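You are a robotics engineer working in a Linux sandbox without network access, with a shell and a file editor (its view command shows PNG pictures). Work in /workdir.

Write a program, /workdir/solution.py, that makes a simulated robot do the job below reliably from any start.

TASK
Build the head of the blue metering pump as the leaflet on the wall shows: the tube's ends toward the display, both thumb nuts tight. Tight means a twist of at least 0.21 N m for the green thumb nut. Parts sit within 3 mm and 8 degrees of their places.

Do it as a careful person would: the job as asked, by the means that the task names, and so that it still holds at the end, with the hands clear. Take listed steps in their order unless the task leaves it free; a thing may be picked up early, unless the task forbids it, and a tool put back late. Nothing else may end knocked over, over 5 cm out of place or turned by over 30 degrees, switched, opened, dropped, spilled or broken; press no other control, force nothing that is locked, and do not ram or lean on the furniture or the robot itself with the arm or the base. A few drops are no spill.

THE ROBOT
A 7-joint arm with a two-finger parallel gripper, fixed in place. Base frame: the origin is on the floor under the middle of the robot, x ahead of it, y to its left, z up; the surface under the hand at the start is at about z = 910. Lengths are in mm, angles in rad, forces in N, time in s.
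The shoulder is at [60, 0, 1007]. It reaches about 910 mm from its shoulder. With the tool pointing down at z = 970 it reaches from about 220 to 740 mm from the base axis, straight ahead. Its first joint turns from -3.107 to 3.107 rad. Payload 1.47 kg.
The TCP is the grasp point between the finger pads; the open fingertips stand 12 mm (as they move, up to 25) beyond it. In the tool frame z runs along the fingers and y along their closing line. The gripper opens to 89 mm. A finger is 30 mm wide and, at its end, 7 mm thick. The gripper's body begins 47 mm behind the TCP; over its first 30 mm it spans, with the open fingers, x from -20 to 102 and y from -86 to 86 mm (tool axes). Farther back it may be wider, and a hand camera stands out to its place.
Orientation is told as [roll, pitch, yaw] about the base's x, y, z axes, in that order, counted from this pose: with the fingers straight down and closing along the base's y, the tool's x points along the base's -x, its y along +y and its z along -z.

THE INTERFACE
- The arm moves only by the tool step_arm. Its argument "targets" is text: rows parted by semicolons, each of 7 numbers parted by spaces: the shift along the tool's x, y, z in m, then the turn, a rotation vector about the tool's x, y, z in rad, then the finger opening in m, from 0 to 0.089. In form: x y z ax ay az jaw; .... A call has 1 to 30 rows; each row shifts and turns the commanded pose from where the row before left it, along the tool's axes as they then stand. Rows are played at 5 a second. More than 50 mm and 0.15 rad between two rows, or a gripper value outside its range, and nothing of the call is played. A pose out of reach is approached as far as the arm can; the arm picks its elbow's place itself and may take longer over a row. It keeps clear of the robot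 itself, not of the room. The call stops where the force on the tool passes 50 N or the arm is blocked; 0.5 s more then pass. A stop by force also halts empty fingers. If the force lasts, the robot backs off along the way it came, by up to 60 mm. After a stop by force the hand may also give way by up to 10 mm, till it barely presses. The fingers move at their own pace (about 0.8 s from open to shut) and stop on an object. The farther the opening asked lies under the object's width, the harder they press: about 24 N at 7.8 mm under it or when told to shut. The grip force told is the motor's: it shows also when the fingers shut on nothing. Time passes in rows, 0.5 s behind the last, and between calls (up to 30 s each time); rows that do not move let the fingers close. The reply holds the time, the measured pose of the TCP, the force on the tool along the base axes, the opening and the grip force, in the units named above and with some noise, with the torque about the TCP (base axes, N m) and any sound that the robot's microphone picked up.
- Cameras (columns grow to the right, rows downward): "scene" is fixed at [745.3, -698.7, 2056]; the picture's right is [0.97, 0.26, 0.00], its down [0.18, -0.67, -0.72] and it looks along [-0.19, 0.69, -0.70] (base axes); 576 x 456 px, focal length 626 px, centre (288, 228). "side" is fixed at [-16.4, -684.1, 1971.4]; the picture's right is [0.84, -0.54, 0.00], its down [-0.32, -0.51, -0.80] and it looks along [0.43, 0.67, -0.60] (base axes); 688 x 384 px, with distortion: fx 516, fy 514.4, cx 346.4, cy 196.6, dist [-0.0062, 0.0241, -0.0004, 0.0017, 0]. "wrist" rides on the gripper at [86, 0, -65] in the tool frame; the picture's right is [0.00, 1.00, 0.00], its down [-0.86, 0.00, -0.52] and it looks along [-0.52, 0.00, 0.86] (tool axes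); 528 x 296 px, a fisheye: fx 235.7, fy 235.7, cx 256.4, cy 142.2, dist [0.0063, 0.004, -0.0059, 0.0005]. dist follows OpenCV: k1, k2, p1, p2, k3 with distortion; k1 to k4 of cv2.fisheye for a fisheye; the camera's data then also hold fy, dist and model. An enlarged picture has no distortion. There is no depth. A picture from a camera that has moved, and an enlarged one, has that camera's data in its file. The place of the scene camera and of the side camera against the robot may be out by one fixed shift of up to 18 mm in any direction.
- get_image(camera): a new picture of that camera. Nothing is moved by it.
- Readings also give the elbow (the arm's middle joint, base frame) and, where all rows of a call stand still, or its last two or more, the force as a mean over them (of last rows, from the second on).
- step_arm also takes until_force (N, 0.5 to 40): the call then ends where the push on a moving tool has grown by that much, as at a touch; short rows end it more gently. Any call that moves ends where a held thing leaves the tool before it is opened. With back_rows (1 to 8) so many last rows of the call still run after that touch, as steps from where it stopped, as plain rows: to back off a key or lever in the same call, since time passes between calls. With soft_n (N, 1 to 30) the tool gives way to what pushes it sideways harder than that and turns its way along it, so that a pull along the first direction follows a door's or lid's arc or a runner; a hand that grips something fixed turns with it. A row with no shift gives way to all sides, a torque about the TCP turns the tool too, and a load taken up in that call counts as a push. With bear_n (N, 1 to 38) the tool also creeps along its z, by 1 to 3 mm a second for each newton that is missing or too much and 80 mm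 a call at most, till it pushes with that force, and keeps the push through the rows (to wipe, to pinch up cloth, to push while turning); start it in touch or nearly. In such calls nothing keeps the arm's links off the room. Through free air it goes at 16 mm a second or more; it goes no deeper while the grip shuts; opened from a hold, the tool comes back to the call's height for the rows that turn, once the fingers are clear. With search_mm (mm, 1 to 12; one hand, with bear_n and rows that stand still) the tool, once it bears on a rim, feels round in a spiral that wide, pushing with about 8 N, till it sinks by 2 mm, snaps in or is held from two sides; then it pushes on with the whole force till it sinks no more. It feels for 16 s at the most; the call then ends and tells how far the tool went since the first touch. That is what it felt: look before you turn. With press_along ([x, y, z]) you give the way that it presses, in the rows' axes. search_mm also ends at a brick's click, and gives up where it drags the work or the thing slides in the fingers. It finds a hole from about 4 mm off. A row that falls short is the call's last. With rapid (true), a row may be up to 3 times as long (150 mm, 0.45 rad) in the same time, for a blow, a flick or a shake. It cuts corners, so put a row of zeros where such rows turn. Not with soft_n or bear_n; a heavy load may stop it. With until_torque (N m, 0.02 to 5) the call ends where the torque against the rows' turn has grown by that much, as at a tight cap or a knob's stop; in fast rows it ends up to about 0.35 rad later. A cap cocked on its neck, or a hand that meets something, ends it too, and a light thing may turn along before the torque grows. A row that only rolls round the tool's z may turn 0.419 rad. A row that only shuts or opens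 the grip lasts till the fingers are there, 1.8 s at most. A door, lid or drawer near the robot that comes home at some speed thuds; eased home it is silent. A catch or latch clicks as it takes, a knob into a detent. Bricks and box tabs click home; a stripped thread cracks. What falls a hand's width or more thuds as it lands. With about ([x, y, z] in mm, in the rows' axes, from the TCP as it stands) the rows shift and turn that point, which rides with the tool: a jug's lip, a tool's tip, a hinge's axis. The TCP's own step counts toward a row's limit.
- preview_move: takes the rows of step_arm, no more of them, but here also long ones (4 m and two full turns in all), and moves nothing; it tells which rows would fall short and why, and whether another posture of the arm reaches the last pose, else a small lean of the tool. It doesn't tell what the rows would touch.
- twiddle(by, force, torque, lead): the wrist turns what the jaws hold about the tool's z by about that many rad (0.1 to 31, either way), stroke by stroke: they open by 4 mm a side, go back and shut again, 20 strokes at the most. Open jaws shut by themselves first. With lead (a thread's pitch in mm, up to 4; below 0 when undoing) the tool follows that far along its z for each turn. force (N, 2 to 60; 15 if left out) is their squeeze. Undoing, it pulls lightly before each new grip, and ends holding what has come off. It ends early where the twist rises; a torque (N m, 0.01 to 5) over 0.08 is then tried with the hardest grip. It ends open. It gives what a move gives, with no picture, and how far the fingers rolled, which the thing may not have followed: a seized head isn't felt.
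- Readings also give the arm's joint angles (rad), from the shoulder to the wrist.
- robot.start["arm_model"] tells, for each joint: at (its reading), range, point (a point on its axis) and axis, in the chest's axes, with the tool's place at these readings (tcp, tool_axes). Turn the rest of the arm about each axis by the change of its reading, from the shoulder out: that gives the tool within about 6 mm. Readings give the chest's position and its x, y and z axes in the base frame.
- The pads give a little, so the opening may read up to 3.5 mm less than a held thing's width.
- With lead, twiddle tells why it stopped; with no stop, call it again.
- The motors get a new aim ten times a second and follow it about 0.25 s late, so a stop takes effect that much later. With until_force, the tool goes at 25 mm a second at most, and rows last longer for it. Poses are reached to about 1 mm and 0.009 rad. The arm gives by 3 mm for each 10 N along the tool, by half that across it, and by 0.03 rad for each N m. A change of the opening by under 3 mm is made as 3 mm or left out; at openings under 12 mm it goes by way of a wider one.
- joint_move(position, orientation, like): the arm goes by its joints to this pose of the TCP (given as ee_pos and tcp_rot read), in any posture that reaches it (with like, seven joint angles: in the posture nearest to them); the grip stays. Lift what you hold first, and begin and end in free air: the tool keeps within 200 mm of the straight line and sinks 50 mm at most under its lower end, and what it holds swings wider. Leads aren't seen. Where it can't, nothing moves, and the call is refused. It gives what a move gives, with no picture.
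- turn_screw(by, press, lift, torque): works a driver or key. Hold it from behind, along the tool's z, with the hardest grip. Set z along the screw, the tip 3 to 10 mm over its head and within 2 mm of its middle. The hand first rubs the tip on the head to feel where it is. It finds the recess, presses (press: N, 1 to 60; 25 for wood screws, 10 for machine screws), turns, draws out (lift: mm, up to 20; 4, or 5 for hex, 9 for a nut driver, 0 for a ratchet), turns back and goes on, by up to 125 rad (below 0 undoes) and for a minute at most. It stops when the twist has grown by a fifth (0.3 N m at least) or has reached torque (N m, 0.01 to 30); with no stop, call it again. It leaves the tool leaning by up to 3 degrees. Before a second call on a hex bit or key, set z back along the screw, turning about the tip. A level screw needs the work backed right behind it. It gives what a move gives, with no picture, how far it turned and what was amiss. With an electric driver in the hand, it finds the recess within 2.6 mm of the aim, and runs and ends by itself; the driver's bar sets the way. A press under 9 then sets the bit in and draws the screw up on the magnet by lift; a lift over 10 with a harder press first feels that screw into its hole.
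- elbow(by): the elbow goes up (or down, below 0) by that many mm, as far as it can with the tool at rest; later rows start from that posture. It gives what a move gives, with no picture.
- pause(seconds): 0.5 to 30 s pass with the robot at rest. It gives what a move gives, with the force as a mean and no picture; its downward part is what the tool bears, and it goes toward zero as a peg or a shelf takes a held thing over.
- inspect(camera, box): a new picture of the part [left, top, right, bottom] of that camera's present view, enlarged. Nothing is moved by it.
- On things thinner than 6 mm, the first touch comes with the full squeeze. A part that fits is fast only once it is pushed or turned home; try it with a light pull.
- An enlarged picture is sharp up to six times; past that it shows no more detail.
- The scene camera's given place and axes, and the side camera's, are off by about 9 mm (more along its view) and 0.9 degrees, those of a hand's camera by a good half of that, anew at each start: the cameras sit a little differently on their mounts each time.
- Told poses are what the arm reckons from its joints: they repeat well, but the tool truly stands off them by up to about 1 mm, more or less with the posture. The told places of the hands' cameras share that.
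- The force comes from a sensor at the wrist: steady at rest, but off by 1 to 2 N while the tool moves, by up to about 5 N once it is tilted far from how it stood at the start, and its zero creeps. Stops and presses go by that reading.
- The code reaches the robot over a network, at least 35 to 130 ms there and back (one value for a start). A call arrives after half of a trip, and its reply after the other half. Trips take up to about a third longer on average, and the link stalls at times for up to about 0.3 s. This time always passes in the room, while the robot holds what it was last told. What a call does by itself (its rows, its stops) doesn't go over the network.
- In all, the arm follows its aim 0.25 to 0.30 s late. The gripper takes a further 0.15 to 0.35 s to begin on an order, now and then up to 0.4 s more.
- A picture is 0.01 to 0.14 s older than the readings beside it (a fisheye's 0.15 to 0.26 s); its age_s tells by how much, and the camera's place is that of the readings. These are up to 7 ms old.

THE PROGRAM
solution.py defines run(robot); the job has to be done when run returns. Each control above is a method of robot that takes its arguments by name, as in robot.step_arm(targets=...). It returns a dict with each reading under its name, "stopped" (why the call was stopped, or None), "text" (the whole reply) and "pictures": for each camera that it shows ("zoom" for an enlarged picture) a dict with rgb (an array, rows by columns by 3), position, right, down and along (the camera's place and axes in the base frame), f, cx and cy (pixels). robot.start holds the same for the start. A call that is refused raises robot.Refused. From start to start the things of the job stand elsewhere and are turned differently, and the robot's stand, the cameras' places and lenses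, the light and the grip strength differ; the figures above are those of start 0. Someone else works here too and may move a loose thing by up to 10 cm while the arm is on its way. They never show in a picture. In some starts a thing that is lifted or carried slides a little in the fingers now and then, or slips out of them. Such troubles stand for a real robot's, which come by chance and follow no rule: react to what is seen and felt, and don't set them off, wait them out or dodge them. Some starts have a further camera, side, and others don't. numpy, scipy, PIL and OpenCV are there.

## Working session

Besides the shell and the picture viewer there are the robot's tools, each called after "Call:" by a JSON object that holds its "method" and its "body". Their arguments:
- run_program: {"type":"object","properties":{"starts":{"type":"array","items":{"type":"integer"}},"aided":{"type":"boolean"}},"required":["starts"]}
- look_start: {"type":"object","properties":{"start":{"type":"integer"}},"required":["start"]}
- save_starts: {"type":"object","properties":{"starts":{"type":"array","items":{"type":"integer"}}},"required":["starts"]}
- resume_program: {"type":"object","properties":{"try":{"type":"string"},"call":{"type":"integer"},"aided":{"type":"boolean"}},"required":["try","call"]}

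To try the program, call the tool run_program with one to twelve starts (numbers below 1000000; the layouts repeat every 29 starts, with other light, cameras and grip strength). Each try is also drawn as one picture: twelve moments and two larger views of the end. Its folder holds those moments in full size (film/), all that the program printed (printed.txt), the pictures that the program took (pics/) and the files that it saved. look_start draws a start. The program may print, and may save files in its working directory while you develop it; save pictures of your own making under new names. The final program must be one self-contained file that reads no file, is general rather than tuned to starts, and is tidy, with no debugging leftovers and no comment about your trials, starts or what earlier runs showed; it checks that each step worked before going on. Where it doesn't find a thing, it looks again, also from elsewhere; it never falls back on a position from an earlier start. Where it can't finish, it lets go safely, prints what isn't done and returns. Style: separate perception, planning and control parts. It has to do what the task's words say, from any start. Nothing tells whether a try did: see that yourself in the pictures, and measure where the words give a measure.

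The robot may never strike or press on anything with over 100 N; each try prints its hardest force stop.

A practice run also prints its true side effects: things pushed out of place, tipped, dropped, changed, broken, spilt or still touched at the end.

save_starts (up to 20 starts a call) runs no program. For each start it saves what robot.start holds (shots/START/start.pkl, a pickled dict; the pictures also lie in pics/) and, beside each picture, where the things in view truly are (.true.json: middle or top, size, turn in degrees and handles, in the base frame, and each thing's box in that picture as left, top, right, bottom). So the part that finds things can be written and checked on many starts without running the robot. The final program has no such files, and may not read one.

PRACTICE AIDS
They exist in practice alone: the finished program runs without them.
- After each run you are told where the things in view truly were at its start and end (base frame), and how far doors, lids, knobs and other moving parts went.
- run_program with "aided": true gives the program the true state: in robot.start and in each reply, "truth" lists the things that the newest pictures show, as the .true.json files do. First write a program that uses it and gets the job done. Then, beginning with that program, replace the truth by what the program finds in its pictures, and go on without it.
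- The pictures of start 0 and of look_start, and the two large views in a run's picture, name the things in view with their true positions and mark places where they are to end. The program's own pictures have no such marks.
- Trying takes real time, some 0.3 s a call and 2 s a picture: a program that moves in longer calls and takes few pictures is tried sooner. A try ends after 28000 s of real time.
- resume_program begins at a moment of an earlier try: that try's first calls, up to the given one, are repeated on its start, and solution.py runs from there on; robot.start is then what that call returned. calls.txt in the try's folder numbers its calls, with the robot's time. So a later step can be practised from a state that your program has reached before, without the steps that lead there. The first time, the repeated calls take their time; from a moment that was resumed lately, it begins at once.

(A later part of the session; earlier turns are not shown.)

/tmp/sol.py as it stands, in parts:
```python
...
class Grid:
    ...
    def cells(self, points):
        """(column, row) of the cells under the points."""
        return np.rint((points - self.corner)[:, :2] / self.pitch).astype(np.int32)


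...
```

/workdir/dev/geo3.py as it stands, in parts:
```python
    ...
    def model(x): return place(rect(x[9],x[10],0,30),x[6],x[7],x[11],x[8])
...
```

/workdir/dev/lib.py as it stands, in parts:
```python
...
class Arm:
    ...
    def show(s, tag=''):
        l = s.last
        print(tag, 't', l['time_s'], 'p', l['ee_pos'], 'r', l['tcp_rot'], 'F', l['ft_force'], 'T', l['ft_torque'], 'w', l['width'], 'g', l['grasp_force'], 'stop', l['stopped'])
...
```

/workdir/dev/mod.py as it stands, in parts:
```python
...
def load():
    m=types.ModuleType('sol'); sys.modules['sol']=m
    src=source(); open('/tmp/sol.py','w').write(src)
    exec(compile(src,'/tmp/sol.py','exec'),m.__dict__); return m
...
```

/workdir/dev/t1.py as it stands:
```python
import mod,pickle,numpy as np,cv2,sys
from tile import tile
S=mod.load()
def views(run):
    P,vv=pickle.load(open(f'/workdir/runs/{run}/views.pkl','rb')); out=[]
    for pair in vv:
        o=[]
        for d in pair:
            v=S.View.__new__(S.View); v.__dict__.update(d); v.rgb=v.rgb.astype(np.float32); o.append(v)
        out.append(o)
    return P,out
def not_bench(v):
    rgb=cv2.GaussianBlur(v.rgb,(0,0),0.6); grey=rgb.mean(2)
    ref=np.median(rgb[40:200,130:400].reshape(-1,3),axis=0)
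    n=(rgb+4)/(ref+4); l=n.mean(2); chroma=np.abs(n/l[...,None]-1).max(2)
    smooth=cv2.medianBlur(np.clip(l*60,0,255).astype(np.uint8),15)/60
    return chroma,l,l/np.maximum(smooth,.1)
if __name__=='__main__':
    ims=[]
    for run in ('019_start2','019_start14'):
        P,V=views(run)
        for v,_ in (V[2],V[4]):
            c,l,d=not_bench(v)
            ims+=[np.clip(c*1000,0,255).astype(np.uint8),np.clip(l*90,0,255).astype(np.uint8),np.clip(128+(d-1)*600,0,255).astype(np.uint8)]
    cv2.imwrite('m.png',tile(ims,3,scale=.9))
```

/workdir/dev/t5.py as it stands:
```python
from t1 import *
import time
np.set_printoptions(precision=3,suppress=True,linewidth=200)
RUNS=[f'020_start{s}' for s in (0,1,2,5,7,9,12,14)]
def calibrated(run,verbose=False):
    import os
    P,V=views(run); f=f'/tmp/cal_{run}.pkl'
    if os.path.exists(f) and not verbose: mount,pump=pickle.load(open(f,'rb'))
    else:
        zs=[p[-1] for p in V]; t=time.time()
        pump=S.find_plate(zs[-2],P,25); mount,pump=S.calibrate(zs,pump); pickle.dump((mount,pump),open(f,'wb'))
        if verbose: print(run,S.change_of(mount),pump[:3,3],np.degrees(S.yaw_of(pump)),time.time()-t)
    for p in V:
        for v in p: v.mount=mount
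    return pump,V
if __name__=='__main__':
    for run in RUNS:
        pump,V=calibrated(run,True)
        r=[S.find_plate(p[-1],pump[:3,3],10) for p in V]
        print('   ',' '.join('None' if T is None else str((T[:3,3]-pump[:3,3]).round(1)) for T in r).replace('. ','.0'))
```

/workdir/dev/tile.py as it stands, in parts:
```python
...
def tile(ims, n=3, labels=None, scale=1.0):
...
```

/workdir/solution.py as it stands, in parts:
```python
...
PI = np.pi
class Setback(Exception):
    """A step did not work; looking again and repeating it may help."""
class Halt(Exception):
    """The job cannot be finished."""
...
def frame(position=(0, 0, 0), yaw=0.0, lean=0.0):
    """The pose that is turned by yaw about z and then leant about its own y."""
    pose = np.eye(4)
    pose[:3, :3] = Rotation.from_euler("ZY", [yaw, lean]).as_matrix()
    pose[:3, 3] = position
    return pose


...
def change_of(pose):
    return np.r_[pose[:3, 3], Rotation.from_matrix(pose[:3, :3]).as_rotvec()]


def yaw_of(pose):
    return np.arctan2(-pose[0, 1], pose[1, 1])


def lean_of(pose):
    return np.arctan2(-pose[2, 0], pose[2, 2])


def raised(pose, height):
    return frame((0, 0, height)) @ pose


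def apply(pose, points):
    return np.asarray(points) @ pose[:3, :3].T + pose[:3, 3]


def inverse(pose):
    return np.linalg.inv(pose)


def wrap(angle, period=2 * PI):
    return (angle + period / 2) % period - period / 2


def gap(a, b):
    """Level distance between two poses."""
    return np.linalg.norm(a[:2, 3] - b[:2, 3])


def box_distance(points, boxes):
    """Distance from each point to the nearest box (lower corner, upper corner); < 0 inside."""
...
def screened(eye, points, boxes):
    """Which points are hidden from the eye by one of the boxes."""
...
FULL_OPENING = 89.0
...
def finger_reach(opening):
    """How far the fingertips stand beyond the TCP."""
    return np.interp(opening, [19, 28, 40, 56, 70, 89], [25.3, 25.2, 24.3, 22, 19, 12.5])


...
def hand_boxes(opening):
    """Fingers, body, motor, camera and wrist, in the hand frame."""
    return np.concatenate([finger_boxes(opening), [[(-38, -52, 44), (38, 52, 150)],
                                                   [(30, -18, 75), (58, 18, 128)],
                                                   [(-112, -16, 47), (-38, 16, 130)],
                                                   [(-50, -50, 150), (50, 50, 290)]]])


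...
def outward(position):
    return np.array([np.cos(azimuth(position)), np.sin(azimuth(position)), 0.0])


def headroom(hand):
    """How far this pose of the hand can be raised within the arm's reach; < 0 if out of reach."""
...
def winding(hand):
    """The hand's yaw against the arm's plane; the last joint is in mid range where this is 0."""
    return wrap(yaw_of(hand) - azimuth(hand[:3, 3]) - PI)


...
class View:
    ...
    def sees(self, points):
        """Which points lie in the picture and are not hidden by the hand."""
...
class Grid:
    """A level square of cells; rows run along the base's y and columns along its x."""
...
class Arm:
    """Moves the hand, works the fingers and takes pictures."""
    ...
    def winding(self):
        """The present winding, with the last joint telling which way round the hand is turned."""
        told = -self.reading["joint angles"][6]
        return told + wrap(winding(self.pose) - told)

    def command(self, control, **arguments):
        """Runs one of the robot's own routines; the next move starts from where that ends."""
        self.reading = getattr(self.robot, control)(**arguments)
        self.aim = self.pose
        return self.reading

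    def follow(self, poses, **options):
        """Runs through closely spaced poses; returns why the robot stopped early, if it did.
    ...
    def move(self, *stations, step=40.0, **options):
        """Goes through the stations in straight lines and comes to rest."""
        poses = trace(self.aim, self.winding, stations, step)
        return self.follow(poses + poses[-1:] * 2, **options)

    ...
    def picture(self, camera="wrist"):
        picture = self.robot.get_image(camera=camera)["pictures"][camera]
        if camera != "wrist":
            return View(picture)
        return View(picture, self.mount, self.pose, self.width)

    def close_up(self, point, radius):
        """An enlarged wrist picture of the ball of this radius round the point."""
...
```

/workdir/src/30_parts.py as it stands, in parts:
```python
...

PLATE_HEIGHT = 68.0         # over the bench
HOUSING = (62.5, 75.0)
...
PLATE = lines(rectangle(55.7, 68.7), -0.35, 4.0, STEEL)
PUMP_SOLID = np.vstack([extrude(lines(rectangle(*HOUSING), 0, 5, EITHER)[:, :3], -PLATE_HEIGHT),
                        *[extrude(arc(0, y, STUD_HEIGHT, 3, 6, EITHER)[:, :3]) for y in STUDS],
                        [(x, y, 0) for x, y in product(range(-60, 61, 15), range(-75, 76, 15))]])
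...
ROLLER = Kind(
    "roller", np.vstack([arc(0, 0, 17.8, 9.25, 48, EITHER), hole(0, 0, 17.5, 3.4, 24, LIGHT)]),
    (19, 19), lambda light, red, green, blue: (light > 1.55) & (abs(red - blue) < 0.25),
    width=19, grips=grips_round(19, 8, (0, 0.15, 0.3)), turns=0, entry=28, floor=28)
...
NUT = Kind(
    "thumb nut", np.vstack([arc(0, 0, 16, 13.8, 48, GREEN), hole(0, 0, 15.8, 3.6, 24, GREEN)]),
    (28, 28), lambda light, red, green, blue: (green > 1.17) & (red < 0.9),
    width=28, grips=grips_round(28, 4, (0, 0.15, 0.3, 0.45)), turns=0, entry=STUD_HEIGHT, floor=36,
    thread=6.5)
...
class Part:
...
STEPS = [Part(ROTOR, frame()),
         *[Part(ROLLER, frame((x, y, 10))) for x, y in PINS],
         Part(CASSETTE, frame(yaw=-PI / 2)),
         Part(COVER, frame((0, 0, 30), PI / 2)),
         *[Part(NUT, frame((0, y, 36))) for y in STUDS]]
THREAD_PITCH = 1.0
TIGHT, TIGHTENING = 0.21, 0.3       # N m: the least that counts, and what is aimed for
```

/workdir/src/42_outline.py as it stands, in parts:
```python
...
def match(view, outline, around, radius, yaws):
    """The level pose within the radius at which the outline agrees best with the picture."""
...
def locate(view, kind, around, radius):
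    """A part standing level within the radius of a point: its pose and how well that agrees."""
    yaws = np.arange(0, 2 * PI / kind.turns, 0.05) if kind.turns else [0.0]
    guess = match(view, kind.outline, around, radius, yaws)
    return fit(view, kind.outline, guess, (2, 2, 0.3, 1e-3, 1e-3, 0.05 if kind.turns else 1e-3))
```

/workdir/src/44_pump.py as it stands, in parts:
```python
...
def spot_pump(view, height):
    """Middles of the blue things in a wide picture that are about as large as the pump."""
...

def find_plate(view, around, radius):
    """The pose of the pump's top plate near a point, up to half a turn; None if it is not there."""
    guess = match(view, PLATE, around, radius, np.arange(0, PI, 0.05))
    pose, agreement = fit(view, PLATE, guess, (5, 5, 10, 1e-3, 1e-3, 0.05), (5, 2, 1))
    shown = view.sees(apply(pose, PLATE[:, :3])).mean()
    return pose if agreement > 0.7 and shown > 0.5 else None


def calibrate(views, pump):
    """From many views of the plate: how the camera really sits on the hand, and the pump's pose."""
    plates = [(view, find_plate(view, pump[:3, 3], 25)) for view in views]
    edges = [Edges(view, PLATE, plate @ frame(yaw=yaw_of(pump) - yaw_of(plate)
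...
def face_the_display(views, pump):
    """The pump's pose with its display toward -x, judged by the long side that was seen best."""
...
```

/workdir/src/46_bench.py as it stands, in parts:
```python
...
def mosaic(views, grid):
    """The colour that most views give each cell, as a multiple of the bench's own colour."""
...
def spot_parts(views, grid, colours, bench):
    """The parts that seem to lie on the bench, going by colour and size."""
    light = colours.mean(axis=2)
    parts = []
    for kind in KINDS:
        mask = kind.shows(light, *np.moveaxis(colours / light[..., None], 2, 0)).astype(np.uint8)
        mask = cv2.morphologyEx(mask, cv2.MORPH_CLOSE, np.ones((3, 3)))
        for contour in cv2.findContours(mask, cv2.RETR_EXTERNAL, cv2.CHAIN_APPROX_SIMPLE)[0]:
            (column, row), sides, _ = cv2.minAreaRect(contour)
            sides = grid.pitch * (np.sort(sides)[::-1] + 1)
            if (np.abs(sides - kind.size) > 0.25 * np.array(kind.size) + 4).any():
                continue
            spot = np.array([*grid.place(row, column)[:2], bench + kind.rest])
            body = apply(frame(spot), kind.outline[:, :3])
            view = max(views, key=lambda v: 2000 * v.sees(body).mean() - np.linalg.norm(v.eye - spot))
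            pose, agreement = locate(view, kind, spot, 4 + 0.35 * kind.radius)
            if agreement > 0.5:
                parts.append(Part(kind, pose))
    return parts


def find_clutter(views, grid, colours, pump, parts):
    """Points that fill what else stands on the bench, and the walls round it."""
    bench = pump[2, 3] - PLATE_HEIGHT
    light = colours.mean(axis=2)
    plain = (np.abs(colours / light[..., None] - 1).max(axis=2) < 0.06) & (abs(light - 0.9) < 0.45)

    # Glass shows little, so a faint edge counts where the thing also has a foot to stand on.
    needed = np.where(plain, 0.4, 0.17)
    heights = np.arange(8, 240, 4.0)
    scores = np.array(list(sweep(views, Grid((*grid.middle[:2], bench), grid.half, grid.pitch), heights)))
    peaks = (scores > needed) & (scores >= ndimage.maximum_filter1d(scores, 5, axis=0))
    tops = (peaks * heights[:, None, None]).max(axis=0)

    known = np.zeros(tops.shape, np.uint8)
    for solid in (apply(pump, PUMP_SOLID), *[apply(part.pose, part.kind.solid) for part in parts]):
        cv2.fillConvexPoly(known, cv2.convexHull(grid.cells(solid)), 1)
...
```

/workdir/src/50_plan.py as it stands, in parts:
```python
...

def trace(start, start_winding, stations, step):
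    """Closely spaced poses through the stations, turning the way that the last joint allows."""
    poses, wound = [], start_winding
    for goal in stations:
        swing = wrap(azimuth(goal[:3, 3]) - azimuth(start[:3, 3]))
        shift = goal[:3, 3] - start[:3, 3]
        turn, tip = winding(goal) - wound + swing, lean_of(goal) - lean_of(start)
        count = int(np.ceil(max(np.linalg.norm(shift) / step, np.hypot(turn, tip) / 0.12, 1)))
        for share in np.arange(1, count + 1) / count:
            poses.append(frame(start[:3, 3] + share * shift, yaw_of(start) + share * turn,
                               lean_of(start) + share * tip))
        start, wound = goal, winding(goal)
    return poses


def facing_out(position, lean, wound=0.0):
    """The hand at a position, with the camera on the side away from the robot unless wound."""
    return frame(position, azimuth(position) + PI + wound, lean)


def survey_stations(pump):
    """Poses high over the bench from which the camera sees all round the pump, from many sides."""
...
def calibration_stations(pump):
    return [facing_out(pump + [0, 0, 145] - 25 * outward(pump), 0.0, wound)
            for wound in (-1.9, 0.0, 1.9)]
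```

```bash
cd /workdir && python3 - <<'EOF'
import re
def sub(f,a,b):
    s=open(f).read(); assert s.count(a)==1,(f,a,s.count(a)); open(f,'w').write(s.replace(a,b))
sub('src/46_bench.py',"""            if (np.abs(sides - kind.size) > 0.25 * np.array(kind.size) + 4).any():
                continue""","""            if (sides < 0.7 * np.array(kind.size)).any() or sides[0] > 1.3 * kind.size[0] + 15:
                continue""")
sub('src/46_bench.py',"if agreement > 0.5:","if agreement > 0.67:")
sub('src/46_bench.py',"needed = np.where(plain, 0.4, 0.17)","needed = np.where(plain, 0.37, 0.17)")
sub('src/44_pump.py','''def find_plate(view, around, radius):
    """The pose of the pump's top plate near a point, up to half a turn; None if it is not there."""
    guess = match(view, PLATE, around, radius, np.arange(0, PI, 0.05))
    pose, agreement = fit(view, PLATE, guess, (5, 5, 10, 1e-3, 1e-3, 0.05), (5, 2, 1))
    shown = view.sees(apply(pose, PLATE[:, :3])).mean()
    return pose if agreement > 0.7 and shown > 0.5 else None


def calibrate(views, pump):
    """From many views of the plate: how the camera really sits on the hand, and the pump's pose."""
    plates = [(view, find_plate(view, pump[:3, 3], 25)) for view in views]''','''def plate_outline(view, pump, parts):
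    """The stretches of the plate's outline that the parts (in the pump's frame) leave in view."""
    hidden = np.zeros(len(PLATE), bool)
    for part in parts:
        eye = apply(inverse(pump @ part.pose), view.eye)
        hidden |= screened(eye, apply(inverse(part.pose), PLATE[:, :3]), [part.kind.box])
    return PLATE[~hidden]


def find_plate(view, around, radius, fitted):
    """The pose of the pump's top plate near a point, up to half a turn; None if it is not there."""
    guess = match(view, PLATE, around, radius, np.arange(0, PI, 0.05))
    outline = plate_outline(view, guess, fitted)
    pose, agreement = fit(view, outline, guess, (5, 5, 10, 1e-3, 1e-3, 0.05), (5, 2, 1))
    shown = view.sees(apply(pose, PLATE[:, :3])).mean()
    return pose if agreement > 0.7 and shown > 0.5 else None


def calibrate(views, pump, fitted):
    """From many views of the plate: how the camera really sits on the hand, and the pump's pose."""
    plates = [(view, find_plate(view, pump[:3, 3], 25, fitted)) for view in views]''')
sub('dev/t5.py',"pump=S.find_plate(zs[-2],P,25); mount,pump=S.calibrate(zs,pump)","pump=S.find_plate(zs[-2],P,25,[]); mount,pump=S.calibrate(zs,pump,[])")
EOF
cat >> src/42_outline.py <<'EOF'
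def turned_like(kind, pose, model):
    """Of the poses in which a part looks the same, the one that is turned most like the model."""
    apart = yaw_of(model) - yaw_of(pose)
    return pose @ frame(yaw=apart - (wrap(apart, 2 * PI / kind.turns) if kind.turns else 0))


def pose_in_hand(view, held):
    """Where a held part sits in the fingers, which it may have slid in; and how well that agrees."""
    turn = held.pose[:3, :3].T
    outline = np.hstack([apply(held.pose, held.kind.outline[:, :3]),
                         held.kind.outline[:, 3:6] @ turn, held.kind.outline[:, 6:]])
    pose, agreement = fit(view, outline, view.hand, (2, 1, 0.4, 0.004, 0.01, 0.01))
    return inverse(view.hand) @ pose @ held.pose, agreement


EOF
cat >> src/46_bench.py <<'EOF'
@dataclass
class Scene:
    pump: np.ndarray
    fitted: list            # parts on the pump, in its frame
    loose: list             # parts on the bench
    clutter: np.ndarray
    walls: np.ndarray

    def things(self, but=None):
        """Points that fill everything on the bench, but for one loose part."""
        parts = [(part.kind, part.pose) for part in self.loose if part is not but]
        parts += [(part.kind, self.pump @ part.pose) for part in self.fitted]
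        return np.vstack([apply(self.pump, PUMP_SOLID), self.clutter,
                          *[apply(pose, kind.solid) for kind, pose in parts]])


def map_bench(views, pump, fitted):
    bench = pump[2, 3] - PLATE_HEIGHT
    grid = Grid((*pump[:2, 3], bench + 18), 440, 2.0)
    colours = mosaic(views, grid)
    loose = [part for part in spot_parts(views, grid, colours, bench) if gap(part.pose, pump) > 70]
    return Scene(pump, fitted, loose, *find_clutter(views, grid, colours, pump, loose))


EOF
cat >> src/50_plan.py <<'EOF'
def clearance(pose, boxes, points):
    """How far boxes that ride with a pose stay off the points; AMPLE at most."""
    points = apply(inverse(pose), points)
    near = ((points > boxes.min(axis=(0, 1)) - AMPLE) & (points < boxes.max(axis=(0, 1)) + AMPLE))
    return box_distance(points[near.all(axis=1)], boxes).min(initial=AMPLE)


def merit(hand, opening, points):
    """The room round the hand in this pose, less what is awkward about it for the arm."""
    wound, rise = abs(winding(hand)), headroom(hand)
    awkward = wound + 100 * max(wound - 2.7, 0) + 0.2 * max(90 - rise, 0) + 2 * max(35 - rise, 0)
    return clearance(hand, hand_boxes(opening), points) - awkward


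def plan_transfer(scene, part, seat):
    """The best grip on a loose part, and the turn of its seat (pump's frame) that goes with it."""
    kind = part.kind
    around_part = np.vstack([scene.things(but=part), scene.walls])
    floor = scene.pump[2, 3] + kind.floor
    around_seat = around_part[around_part[:, 2] > floor + 1]
    count = kind.turns or 12
    seats = [seat @ frame(yaw=2 * PI * k / count) for k in range(count)]
    picks = sorted(((merit(part.pose @ grip, kind.width + SPREAD, around_part) - penalty, index)
                    for index, (grip, penalty) in enumerate(kind.grips)), reverse=True)
    plans = [(rating + merit(scene.pump @ turned @ kind.grips[index][0], kind.width + RELEASE,
                             around_seat), kind.grips[index][0], turned)
             for (rating, index), turned in product(picks[:12], seats)]
    return max(plans, key=lambda plan: plan[0])[1:]


def climb(hand, level):
    """Stations from a pose to a level over it: straight up, then inward where the reach ends."""
    top = raised(hand, max(level - hand[2, 3], 0))
    if headroom(top) >= 5:
        return [top]
    for _ in range(30):
        top = frame(-10 * outward(top[:3, 3])) @ top
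        if headroom(top) >= 5:
            break
    return [raised(hand, max(headroom(hand) - 5, 0)), top]


def plan_route(scene, start, start_winding, goal, opening, held):
    """Stations up, across and down to the goal, at the lowest level that leaves ample room."""
    things = scene.things()
    everything = np.vstack([things, scene.walls])
    best = (-np.inf, None)
    for height, inward in product((105, 140, 175, 215), (0, 90)):
        level = max(scene.pump[2, 3] + height, goal[2, 3])
        up, down = climb(start, level), climb(goal, level)[::-1]
        across = trace(up[-1], start_winding, down[:1], 25)
        if inward:
            middle = across[len(across) // 2]
            up.append(frame(-inward * outward(middle[:3, 3])) @ middle)
            across = trace(up[-2], start_winding, [up[-1], down[0]], 25)
        room = min(min(clearance(hand, hand_boxes(opening), everything), headroom(hand) + AMPLE)
                   for hand in across)
        if held:
            room = min(room, *[clearance(hand @ held.pose, held.kind.box[None], things)
                               for hand in across])
        if room > best[0] + 2:
            best = (room, [*up, *down, goal])
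        if room >= AMPLE:
            break
    return best[1]


EOF
python3 - <<'EOF'
f='/workdir/src/50_plan.py'; s=open(f).read()
s=s.replace('''def trace(''','''AMPLE = 15.0                # room beyond which more is of no use
SPREAD, RELEASE = 12.0, 8.0     # opening beyond a part's width, to take it and to let it go


def trace(''',1); open(f,'w').write(s)
EOF
cat > src/70_job.py <<'EOF'
class Assembler:
    """Carries out the leaflet's steps, checking each one and looking afresh after a setback."""

    def __init__(self, robot):
        self.arm = Arm(robot)
        self.scene = None
        self.fitted = []        # parts on the pump, in its frame
        self.tight = 0
        self.held = None        # the part in the fingers, in the hand frame
        self.origin = None      # the hand's pose when it took that part

    def build(self):
        for step in STEPS:
            self.persist(self.install, step)
            if step.kind is NUT:
                self.persist(self.tighten, self.fitted[-1])
                self.tight += 1

    def persist(self, action, part):
        for _ in range(6):
            try:
                if self.scene is None:
                    self.survey()
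                return action(part)
            except Setback as setback:
                print(f"{part.kind.name}: {setback}; looking again")
                self.let_go()
                self.scene = None
        raise Halt(f"gave up on the {part.kind.name}")

    # ---- moving about ----

    def go(self, *stations, **options):
        stop = self.arm.move(*stations, **options)
        if stop:
            raise Setback(stop)

    def travel(self, goal):
        arm = self.arm
        route = plan_route(self.scene, arm.aim, arm.winding, goal, arm.jaw if not self.held else arm.width, self.held)
        self.go(*route, step=25.0 if self.held else 40.0)

    def let_go(self):
        """Puts back what is held, opens the fingers and draws the hand up."""
        arm = self.arm
        if self.held and abs(arm.width - self.held.kind.width) < 4:
            try:
                self.travel(raised(self.origin, 30))
            except Setback:
                pass
            arm.move(self.origin, step=4.0, until_force=4)
        if self.held:
            arm.grip(self.held.kind.width + RELEASE)
        self.held = None
        arm.move(*climb(arm.aim, BENCH_HEIGHT + 300))

    # ---- looking round ----

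    def search_pump(self):
        arm = self.arm
        height = BENCH_HEIGHT + PLATE_HEIGHT
        for spot in spot_pump(arm.picture("scene"), height - 18):
            spot[2] = height
            self.go(facing_out(spot + [0, 0, 260] - 130 * outward(spot), 0.6))
            pump = find_plate(arm.close_up(spot, 200), spot, 110, self.fitted)
            if pump is not None:
                return pump
        raise Setback("the pump was not found")

    def survey(self):
        arm = self.arm
        arm.jaw = FULL_OPENING
        pump = self.search_pump()
        wide, close = [], []
        for station in survey_stations(pump[:3, 3]):
            self.go(station)
            wide.append(arm.picture())
            close.append(arm.close_up(pump[:3, 3], 110))
        for station in calibration_stations(pump[:3, 3]):
            self.go(station)
            close.append(arm.close_up(pump[:3, 3], 100))
        arm.mount, pump = calibrate(close, pump, self.fitted)
        for view in wide + close:
            view.mount = arm.mount
        self.scene = map_bench(wide, face_the_display(close, pump), self.fitted)

    def look_at(self, part, radius):
        """Finds a part within a radius of where it should be."""
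        view = self.arm.close_up(apply(part.pose, part.kind.box.mean(axis=0)), part.kind.radius + radius + 8)
        pose, agreement = locate(view, part.kind, part.pose[:3, 3], radius)
        if agreement < 0.55:
            raise Setback("it is not where it should be")
        return turned_like(part.kind, pose, part.pose)

    # ---- one part ----

    def install(self, step):
        seat = self.fitted[0].pose @ step.pose if step.kind is ROLLER else step.pose
        seat = self.take(step.kind, seat)
        self.insert(seat)
        self.confirm(Part(step.kind, seat))

    def take(self, kind, seat):
        """Picks up a part of this kind; returns the seat, turned as suits the grip."""
        arm, scene = self.arm, self.scene
        parts = [part for part in scene.loose if part.kind is kind]
        if not parts:
            raise Setback("none was found on the bench")
        part = min(parts, key=lambda each: gap(each.pose, scene.pump))
        arm.jaw = kind.width + SPREAD
        for _ in range(4):
            grip, seat = plan_transfer(scene, part, seat)
            self.travel(raised(part.pose @ grip, min(kind.height + 30, headroom(part.pose @ grip) - 3)))
            before, part.pose = part.pose, self.look_at(part, 30)
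            if np.abs(apply(part.pose, kind.box) - apply(before, kind.box)).max() < 6:
                break
        else:
            raise Setback("it does not lie still")
        hand = part.pose @ grip
        self.go(raised(hand, arm.aim[2, 3] - hand[2, 3] - 4))
        self.go(hand, step=5.0, until_force=6)
        if gap(self.look_at(part, 8), part.pose) > 3:
            raise Setback("it has shifted")
        arm.grip(kind.width - 10)
        self.origin = arm.pose
        self.held = Part(kind, raised(inverse(grip), hand[2, 3] - arm.pose[2, 3]))
        scene.loose.remove(part)
        if abs(arm.width - kind.width) > 3:
            raise Setback("the fingers did not close on it")
        return seat

    def line_up(self, seat):
        """Sees the held part and the plate in one picture; gives the hand's pose at the seat."""
        arm, scene, held = self.arm, self.scene, self.held
        view = arm.close_up(apply(scene.pump, (0, 0, 25)), 105)
        held.pose, agreement = pose_in_hand(view, held)
        if agreement < 0.45:
            raise Setback("it is not seen in the fingers")
        parts = [*self.fitted, Part(held.kind, inverse(scene.pump) @ view.hand @ held.pose)]
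        pump, agreement = fit(view, plate_outline(view, scene.pump, parts), scene.pump,
                              (2, 2, 0.3, 1e-3, 1e-3, 0.01))
        if agreement < 0.55:
            raise Setback("the pump is not where it was")
        scene.pump = pump
        return pump @ seat @ inverse(held.pose)

    def insert(self, seat):
        """Lowers the held part onto its shaft, pin or studs, and lets go of it there."""
        arm, kind = self.arm, self.held.kind
        entry = kind.entry - seat[2, 3]
        self.travel(raised(self.scene.pump @ seat @ inverse(self.held.pose), entry + 18))
        seated = self.line_up(seat)
        tips = apply(seated, [(x, 0, -finger_reach(kind.width)) for x in (-15, 15)])[:, 2].min()
        drop = max(self.scene.pump[2, 3] + kind.floor + 1.2 - tips, 0)
        for height in (7, 5, 3):
            self.go(raised(seated, entry + height))
        goal = max(drop, kind.thread - 2)
        for tries in range(4):
            left = arm.aim[2, 3] - seated[2, 3]
            heights = [*np.arange(left - 1, max(left - 9, goal), -1), *np.arange(left - 9, goal, -4), goal, goal]
            stop = arm.follow([raised(arm.aim, height - left) for height in heights], until_force=4)
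            if stop and "left" in stop and kind is not NUT:
                raise Setback(stop)
            if arm.pose[2, 3] - seated[2, 3] < max(drop, kind.thread) + 2.5:
                break
            arm.follow([arm.aim] * 2, bear_n=6, search_mm=4)
            arm.aim = arm.pose
        else:
            raise Setback("it does not go on")
        arm.grip(kind.width + RELEASE)
        self.held = None
        self.go(raised(arm.aim, entry + 18))

    def confirm(self, part):
        pump = self.scene.pump
        expected = Part(part.kind, pump @ raised(part.pose, part.kind.thread))
        pose = self.look_at(expected, 8)
        if gap(pose, expected.pose) > 2.5:
            raise Setback("it has not gone home")
        self.fitted.append(Part(part.kind, frame(part.pose[:3, 3], yaw_of(inverse(pump) @ pose))))

    def tighten(self, nut):
        arm = self.arm
        arm.jaw = NUT.width + SPREAD
        centre = apply(self.scene.pump @ nut.pose, (0, 0, NUT.thread + 4 + finger_reach(NUT.width)))
        hand = facing_out(centre, 0.0)
        self.travel(raised(hand, 35))
        self.go(hand, step=5.0, until_force=6)
        for _ in range(5):
            reply = arm.command("twiddle", by=25, lead=THREAD_PITCH, torque=TIGHTENING)
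            arm.jaw = arm.width
            if reply["stopped"]:
                break
        else:
            raise Setback("it does not come tight")
        self.go(raised(arm.aim, 40))


def run(robot):
    assembler = Assembler(robot)
    try:
        assembler.build()
        print("The pump head is built.")
    except Halt as halt:
        print(f"Not finished: {halt}.")
    assembler.let_go()
EOF
python3 - <<'EOF'
f='/workdir/src/30_parts.py'; s=open(f).read()
s=s.replace("PLATE_HEIGHT = 68.0 ","BENCH_HEIGHT = 910.0        # roughly; the pump's plate tells it exactly\nPLATE_HEIGHT = 68.0 ",1); open(f,'w').write(s)
EOF
cat > dev/log.py <<'EOF'


# ---- development logging ----
import sys, pickle, traceback, os
np.set_printoptions(precision=2, suppress=True, linewidth=200)
def _p(T): return f"[{T[0,3]:.1f} {T[1,3]:.1f} {T[2,3]:.1f} y{np.degrees(yaw_of(T)):.1f} l{np.degrees(lean_of(T)):.1f}]"
class _Proxy:
    def __init__(s, robot): s.r=robot; s.start=robot.start; s.Refused=robot.Refused; s.n=0; s.t=0; s.truth=None
    def __getattr__(s, name):
        def call(**k):
            r=getattr(s.r,name)(**k); s.n+=1; s.t=r.get('time_s',s.t)
            if r.get('truth'): s.truth=r['truth']
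            snd=[l for l in r['text'].split('\n') if 'sound' in l.lower() or 'heard' in l.lower()]
            if r.get('stopped') or snd or name=='twiddle' or 'search_mm' in k:
                print(f"  #{s.n} t={s.t} {name} {({a:b for a,b in k.items() if a!='targets'})} STOP={r.get('stopped')} {snd} pos={r.get('ee_pos')} w={r.get('width')} F={r.get('ft_force')}", [l for l in r['text'].split('\n') if l.startswith(('fingers','search','felt'))])
            if 'elbow' in r and r['elbow'][2]<1150: print('  LOW ELBOW',s.n,r['elbow'])
            return r
        return call
_R=None
def _wrap_fn(name, show):
    f=globals()[name]
    def g(*a,**k):
        out=f(*a,**k); m=show(out,*a,**k)
        if m: print(f"  #{_R.n} {name}: {m}")
        return out
    globals()[name]=g
def _wrap_m(cls,name):
    f=getattr(cls,name)
    def g(self,*a,**k):
        print(f"#{_R.n} t={_R.t} {name} {a[0].kind.name if a and hasattr(a[0],'kind') else ''} at {_p(self.arm.pose)} w={self.arm.width}")
        if name in ('install','tighten'): pickle.dump((self.scene,self.arm.mount),open(f'state_{_R.n}.pkl','wb')) if False else None
        return f(self,*a,**k)
    setattr(cls,name,g)
_in_map=[False]
_mb=map_bench
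def map_bench(*a):
    _in_map[0]=True; s=_mb(*a); _in_map[0]=False
    print('  scene: pump',_p(s.pump),'; '.join(p.kind.name+_p(p.pose) for p in s.loose),len(s.clutter)); return s
_wrap_fn('locate',lambda o,v,kind,around,r: None if _in_map[0] else f"{kind.name} r{r} off={o[0][:3,3]-around} yaw={np.degrees(yaw_of(o[0])):.1f} agree={o[1]:.2f}")
_wrap_fn('pose_in_hand',lambda o,v,held: f"{held.kind.name} change={change_of(o[0]@inverse(held.pose))*[1,1,1,57,57,57]} agree={o[1]:.2f}")
_wrap_fn('calibrate',lambda o,*a: f"mount={change_of(o[0])*[1,1,1,57,57,57]}")
_wrap_fn('plan_transfer',lambda o,scene,part,seat: f"hand={_p(part.pose@o[0])} wind={winding(part.pose@o[0]):.2f} head={headroom(part.pose@o[0]):.0f} room={clearance(part.pose@o[0],hand_boxes(part.kind.width+SPREAD),np.vstack([scene.things(but=part),scene.walls])):.1f} seat={_p(scene.pump@o[1]@o[0])}")
_wrap_fn('plan_route',lambda o,*a: f"top={max(T[2,3] for T in o):.0f} n={len(o)}" if max(T[2,3] for T in o)>1125 or len(o)>3 else None)
_fit=fit
def fit(view,outline,guess,doubt,*a):
    o=_fit(view,outline,guess,doubt,*a)
    if doubt[-1]==0.01 and doubt[2]==0.3: print(f"  #{_R.n} plate change={o[0][:3,3]-guess[:3,3]} {np.degrees(yaw_of(o[0])-yaw_of(guess)):.2f} n={len(outline)} agree={o[1]:.2f}")
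    return o
for _n in ('survey','install','insert','confirm','tighten','let_go'): _wrap_m(Assembler,_n)
_run=run
def run(robot):
    global _R
    out=sys.stdout; sys.stdout=open('log.txt','w',buffering=1); _R=_Proxy(robot)
    try: _run(_R)
    except Exception: traceback.print_exc(file=sys.stdout)
    print('end t',_R.t,'calls',_R.n); sys.stdout=out
    print(''.join(l[:200] for l in open('log.txt') if not l.startswith((' ','#')))[-900:])
EOF
python3 dev/mod.py dev/log.py && python3 -c "
import ast;ast.parse(open('/workdir/solution.py').read())" && cd dev && cat > t9.py <<'EOF'
from t5 import *
for run in RUNS[:8]:
    import os
    pump,V=calibrated(run); W=[p[0] for p in V[:9]]
    pump=S.face_the_display([p[1] for p in V[:9]],pump); t=time.time()
    sc=S.map_bench(W,pump,[]); print(run,len(sc.loose),time.time()-t)
    pickle.dump((pump,[(p.kind.name,p.pose) for p in sc.loose],sc.clutter,sc.walls),open(f'/tmp/scene_{run}.pkl','wb'))
    hand=S.calibration_stations(pump[:3,3])[1]
    for st in S.STEPS:
        t=time.time(); k=st.kind
        part=min([p for p in sc.loose if p.kind is k],key=lambda e:S.gap(e.pose,pump))
        grip,seat=S.plan_transfer(sc,part,st.pose); h=part.pose@grip; g=pump@seat@grip
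        room=S.clearance(h,S.hand_boxes(k.width+12),np.vstack([sc.things(but=part),sc.walls]))
        r1=S.plan_route(sc,hand,S.winding(hand),S.raised(h,min(k.height+30,S.headroom(h)-3)),k.width+12,None)
        sc.loose.remove(part); hand=S.raised(g,k.entry-seat[2,3]+18)
        r2=S.plan_route(sc,h,S.winding(h),hand,k.width,S.Part(k,S.inverse(grip)))
        sc.fitted.append(S.Part(k,seat))
        print(f"   {k.name:9s} lean {S.lean_of(h):5.2f} wind {S.winding(h):5.2f} head {S.headroom(h):4.0f} room {room:5.1f} | seat wind {S.winding(g):5.2f} | top {max(T[2,3] for T in r1):.0f}/{len(r1)} {max(T[2,3] for T in r2):.0f}/{len(r2)}  {time.time()-t:.1f}s")
EOF
python3 t9.py
```

```text
020_start0 9 12.139167308807373
   rotor     lean  0.00 wind  1.01 head  311 room  15.0 | seat wind  0.59 | top 1122/3 1082/3  0.2s
   roller    lean  0.00 wind -2.35 head  366 room   9.3 | seat wind  0.61 | top 1082/3 1082/3  0.3s
   roller    lean  0.00 wind -0.56 head  312 room  15.0 | seat wind  1.08 | top 1082/3 1082/3  0.3s
   roller    lean -0.00 wind -0.31 head  432 room  15.0 | seat wind  0.58 | top 1082/3 1082/3  0.3s
   roller    lean -0.00 wind  0.04 head  374 room  15.0 | seat wind  1.16 | top 1082/3 1082/3  0.2s
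   cassette  lean -0.00 wind -2.55 head  209 room  -1.7 | seat wind  1.01 | top 1082/3 1086/3  0.1s
   cover     lean -0.00 wind  1.03 head   88 room   5.9 | seat wind  1.10 | top 1086/4 1082/4  0.2s
   thumb nut lean  0.00 wind  0.43 head  389 room  14.5 | seat wind  0.17 | top 1082/3 1082/3  0.3s
   thumb nut lean -0.00 wind  2.48 head  399 room  14.4 | seat wind  0.24 | top 1082/3 1082/3  0.3s
020_start1 9 12.904848575592041
   rotor     lean -0.00 wind  0.10 head  313 room  15.0 | seat wind  0.83 | top 1123/3 1083/4  0.1s
   roller    lean  0.15 wind -0.04 head  389 room  13.8 | seat wind  1.11 | top 1083/3 1083/3  0.3s
   roller    lean  0.00 wind  0.87 head  223 room   9.0 | seat wind  1.32 | top 1083/3 1083/3  0.2s
   roller    lean  0.00 wind -0.22 head  384 room  15.0 | seat wind  0.83 | top 1083/3 1083/3  0.2s
   roller    lean -0.00 wind -1.07 head  283 room  14.4 | seat wind  1.40 | top 1083/3 1083/3  0.3s
   cassette  lean  0.00 wind -0.26 head  407 room  15.0 | seat wind  1.47 | top 1083/3 1086/4  0.1s
   cover     lean  0.15 wind  0.77 head   88 room  15.0 | seat wind  1.39 | top 1086/4 1083/4  0.2s
   thumb nut lean  0.00 wind -0.24 head   96 room  14.2 | seat wind  0.15 | top 1083/4 1083/4  0.3s
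   thumb nut lean  0.00 wind -0.19 head  340 room  15.0 | seat wind -0.05 | top 1083/3 1083/3  0.3s
020_start2 9 11.820034742355347
   rotor     lean -0.00 wind -0.56 head  300 room  15.0 | seat wind  0.84 | top 1123/3 1083/3  0.1s
   roller    lean -0.00 wind  2.52 head  293 room  14.2 | seat wind  0.86 | top 1083/3 1083/3  0.3s
   roller    lean  0.15 wind  0.71 head  362 room  15.0 | seat wind  0.82 | top 1083/3 1083/3  0.2s
   roller    lean -0.00 wind -0.18 head  401 room  15.0 | seat wind  0.56 | top 1083/3 1083/3  0.2s
   roller    lean  0.15 wind -1.04 head  303 room  13.4 | seat wind -1.75 | top 1083/3 1083/3  0.3s
   cassette  lean -0.00 wind  2.13 head  119 room   0.4 | seat wind -1.94 | top 1083/4 1087/4  0.1s
   cover     lean  0.45 wind  0.50 head  118 room  13.3 | seat wind  1.12 | top 1087/4 1083/4  0.2s
   thumb nut lean  0.00 wind  0.44 head  352 room  15.0 | seat wind -0.12 | top 1083/3 1083/3  0.2s
   thumb nut lean -0.00 wind  0.04 head  404 room  15.0 | seat wind -0.02 | top 1083/3 1083/3  0.2s
020_start5 9 11.352428674697876
   rotor     lean  0.00 wind -0.91 head  279 room  15.0 | seat wind  0.77 | top 1123/3 1083/3  0.2s
   roller    lean  0.00 wind  2.47 head  358 room  15.0 | seat wind  0.53 | top 1083/3 1083/3  0.3s
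   roller    lean  0.00 wind  1.80 head  309 room  15.0 | seat wind  1.00 | top 1083/3 1083/3  0.2s
   roller    lean -0.00 wind -0.16 head  396 room  15.0 | seat wind  0.49 | top 1083/3 1083/3  0.2s
   roller    lean -0.00 wind -0.15 head  393 room  15.0 | seat wind  1.07 | top 1083/3 1083/3  0.2s
   cassette  lean -0.00 wind -0.28 head  236 room  15.0 | seat wind -2.21 | top 1083/3 1086/3  0.1s
   cover     lean  0.30 wind  0.79 head  119 room  15.0 | seat wind  1.05 | top 1086/4 1083/4  0.2s
   thumb nut lean  0.00 wind -1.57 head  315 room  15.0 | seat wind -0.18 | top 1083/3 1083/3  0.3s
   thumb nut lean -0.00 wind -0.12 head  410 room  15.0 | seat wind  0.17 | top 1083/3 1083/3  0.3s
020_start7 9 12.448256015777588
   rotor     lean  0.00 wind  0.62 head  304 room  15.0 | seat wind  0.51 | top 1123/3 1083/3  0.1s
   roller    lean  0.00 wind -1.89 head  349 room  15.0 | seat wind  0.53 | top 1083/3 1083/3  0.3s
   roller    lean -0.00 wind -0.17 head  302 room  15.0 | seat wind  1.00 | top 1083/3 1083/3  0.2s
   roller    lean -0.00 wind  0.01 head  414 room   1.9 | seat wind  0.49 | top 1083/3 1083/3  0.3s
   roller    lean -0.00 wind  0.15 head  414 room  15.0 | seat wind  1.07 | top 1083/3 1083/3  0.2s
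   cassette  lean -0.00 wind -2.46 head  226 room   0.7 | seat wind -2.00 | top 1083/3 1087/3  0.1s
   cover     lean  0.30 wind  1.12 head   83 room  15.0 | seat wind  1.05 | top 1087/4 1083/4  0.2s
   thumb nut lean  0.00 wind  0.10 head  348 room  -1.1 | seat wind -0.18 | top 1083/3 1083/3  0.3s
   thumb nut lean  0.15 wind -0.88 head  195 room   7.5 | seat wind -0.09 | top 1083/3 1083/3  0.4s
020_start9 9 13.039733648300171
   rotor     lean  0.00 wind  0.02 head  385 room  15.0 | seat wind  0.53 | top 1123/3 1083/3  0.2s
   roller    lean  0.00 wind  2.63 head  376 room  14.8 | seat wind  0.80 | top 1083/3 1083/3  0.3s
   roller    lean  0.00 wind -0.75 head  417 room  15.0 | seat wind  1.27 | top 1083/3 1083/3  0.3s
   roller    lean  0.00 wind -0.55 head  434 room  15.0 | seat wind  0.78 | top 1083/3 1083/3  0.3s
   roller    lean -0.00 wind  0.29 head  404 room  14.6 | seat wind  1.36 | top 1083/3 1083/3  0.3s
   cassette  lean  0.00 wind -0.12 head  223 room  -1.7 | seat wind  1.19 | top 1083/3 1086/3  0.1s
   cover     lean  0.00 wind -2.20 head  130 room  14.7 | seat wind  1.31 | top 1086/4 1083/4  0.2s
   thumb nut lean -0.00 wind -0.09 head  431 room  15.0 | seat wind  0.12 | top 1083/3 1083/3  0.2s
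   thumb nut lean -0.00 wind -0.06 head  404 room  15.0 | seat wind  0.16 | top 1083/3 1083/3  0.3s
020_start12 9 11.553556203842163
   rotor     lean -0.00 wind  0.11 head  406 room  15.0 | seat wind  1.05 | top 1123/3 1083/3  0.1s
   roller    lean  0.00 wind  1.03 head  329 room  10.7 | seat wind  0.80 | top 1083/3 1083/3  0.2s
   roller    lean -0.00 wind -1.55 head  384 room  15.0 | seat wind  1.27 | top 1083/3 1083/3  0.3s
   roller    lean -0.00 wind -0.70 head  417 room  15.0 | seat wind  0.78 | top 1083/3 1083/3  0.2s
   roller    lean -0.00 wind  0.14 head  339 room  15.0 | seat wind  1.36 | top 1083/3 1083/3  0.2s
   cassette  lean -0.00 wind -2.42 head  277 room  -2.7 | seat wind  1.19 | top 1083/3 1087/3  0.1s
   cover     lean  0.00 wind  1.19 head  135 room  12.0 | seat wind  1.31 | top 1087/4 1083/4  0.2s
   thumb nut lean  0.15 wind -0.63 head  249 room  10.5 | seat wind -0.15 | top 1083/4 1083/3  0.5s
   thumb nut lean -0.00 wind  1.31 head  101 room  15.0 | seat wind  0.16 | top 1083/4 1083/4  0.4s
020_start14 9 11.738277435302734
   rotor     lean  0.00 wind -0.30 head  337 room  15.0 | seat wind  1.05 | top 1123/3 1083/3  0.1s
   roller    lean  0.00 wind  0.93 head  427 room  15.0 | seat wind  0.80 | top 1083/3 1083/3  0.2s
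   roller    lean -0.00 wind  0.08 head  428 room  15.0 | seat wind  1.27 | top 1083/3 1083/3  0.2s
   roller    lean -0.00 wind  0.23 head  412 room  15.0 | seat wind  0.78 | top 1083/3 1083/3  0.2s
   roller    lean  0.15 wind  0.38 head  352 room  13.0 | seat wind -1.79 | top 1083/3 1083/3  0.3s
   cassette  lean -0.00 wind  0.85 head  394 room  15.0 | seat wind -1.70 | top 1083/3 1087/3  0.1s
   cover     lean  0.00 wind -1.88 head  145 room  15.0 | seat wind  1.31 | top 1087/3 1083/3  0.2s
   thumb nut lean -0.00 wind -0.71 head  168 room   6.2 | seat wind  0.12 | top 1083/3 1083/3  0.3s
   thumb nut lean  0.15 wind  0.78 head   90 room  -2.2 | seat wind -0.10 | top 1118/4 1118/4  0.6s
```

```bash
cd /workdir/dev && cat > t10.py <<'EOF'
from t5 import *
ims=[]
for run in RUNS[:8]:
    pump,V=calibrated(run); W=[p[0] for p in V[:9]]
    pump,loose,cl,walls=pickle.load(open(f'/tmp/scene_{run}.pkl','rb'))
    K={k.name:k for k in S.KINDS}; sc=S.Scene(pump,[],[S.Part(K[n],p) for n,p in loose],cl,walls); bench=pump[2,3]-68
    for st in S.STEPS:
        k=st.kind
        part=min([p for p in sc.loose if p.kind is k],key=lambda e:S.gap(e.pose,pump))
        grip,seat=S.plan_transfer(sc,part,st.pose); h=part.pose@grip
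        pts=np.vstack([sc.things(but=part),sc.walls]); d=S.box_distance(S.apply(S.inverse(h),pts),S.hand_boxes(k.width+12))
        if d.min()<7:
            print(run,k.name,d.min().round(1),pts[d.argmin()].round(),S.apply(S.inverse(h),pts[d.argmin()]).round())
            g=S.Grid((*h[:2,3],bench+18),130,0.7); C=S.mosaic(W,g); im=np.clip(C[...,::-1]*70,0,255).astype(np.uint8).copy()
            A=np.vstack([cl,walls]); A=A[np.argsort(A[:,2])]; col=cv2.applyColorMap(np.clip(A[:,2]-bench,0,255).astype(np.uint8)[:,None],cv2.COLORMAP_JET)[:,0]
            for (c,r),kk in zip(g.cells(A),col):
                if 0<=c<g.size and 0<=r<g.size: im[r:r+3,c:c+3]=kk
            for lo,hi in S.hand_boxes(k.width+12)[[0,1,2,3,4,5,10]]:
                P=S.apply(h,[(lo[0],lo[1],lo[2]),(hi[0],lo[1],lo[2]),(hi[0],hi[1],lo[2]),(lo[0],hi[1],lo[2])]); cv2.polylines(im,[g.cells(P)],True,(255,255,255),1)
            cv2.circle(im,tuple(int(v) for v in g.cells(pts[d.argmin()][None])[0]),6,(255,0,255),2)
            ims.append(np.ascontiguousarray(im[::-1]))
        sc.loose.remove(part); sc.fitted.append(S.Part(k,seat))
cv2.imwrite('m.png',tile(ims,4,scale=.9))
EOF
python3 t10.py
```

```text
020_start0 cassette -1.7 [479. 413. 924.] [-12. -28. -22.]
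020_start0 cover 5.9 [575. 296. 977.] [ 24. -59.  31.]
020_start2 cassette 0.4 [ 36. 607. 937.] [  0. -39. -10.]
020_start7 roller 1.9 [346. 122. 928.] [  4.  33. -16.]
020_start7 cassette 0.7 [496. 402. 925.] [  5. -32. -22.]
020_start7 thumb nut -1.1 [455. 240. 978.] [-9. 66. 39.]
020_start9 cassette -1.7 [530. 327. 925.] [ -5.  27. -22.]
020_start12 cassette -2.7 [511. 295. 929.] [ -2. -28. -18.]
020_start14 thumb nut 6.2 [671. -25. 929.] [ 19. -15. -10.]
020_start14 thumb nut -2.2 [735.  39. 933.] [-13. -34.  -9.]
numpy/_core/fromnumeric.py:3860: RuntimeWarning: Mean of empty slice.
  return _methods._mean(a, axis=axis, dtype=dtype,
numpy/_core/_methods.py:136: RuntimeWarning: invalid value encountered in divide
  ret = um.true_divide(
```

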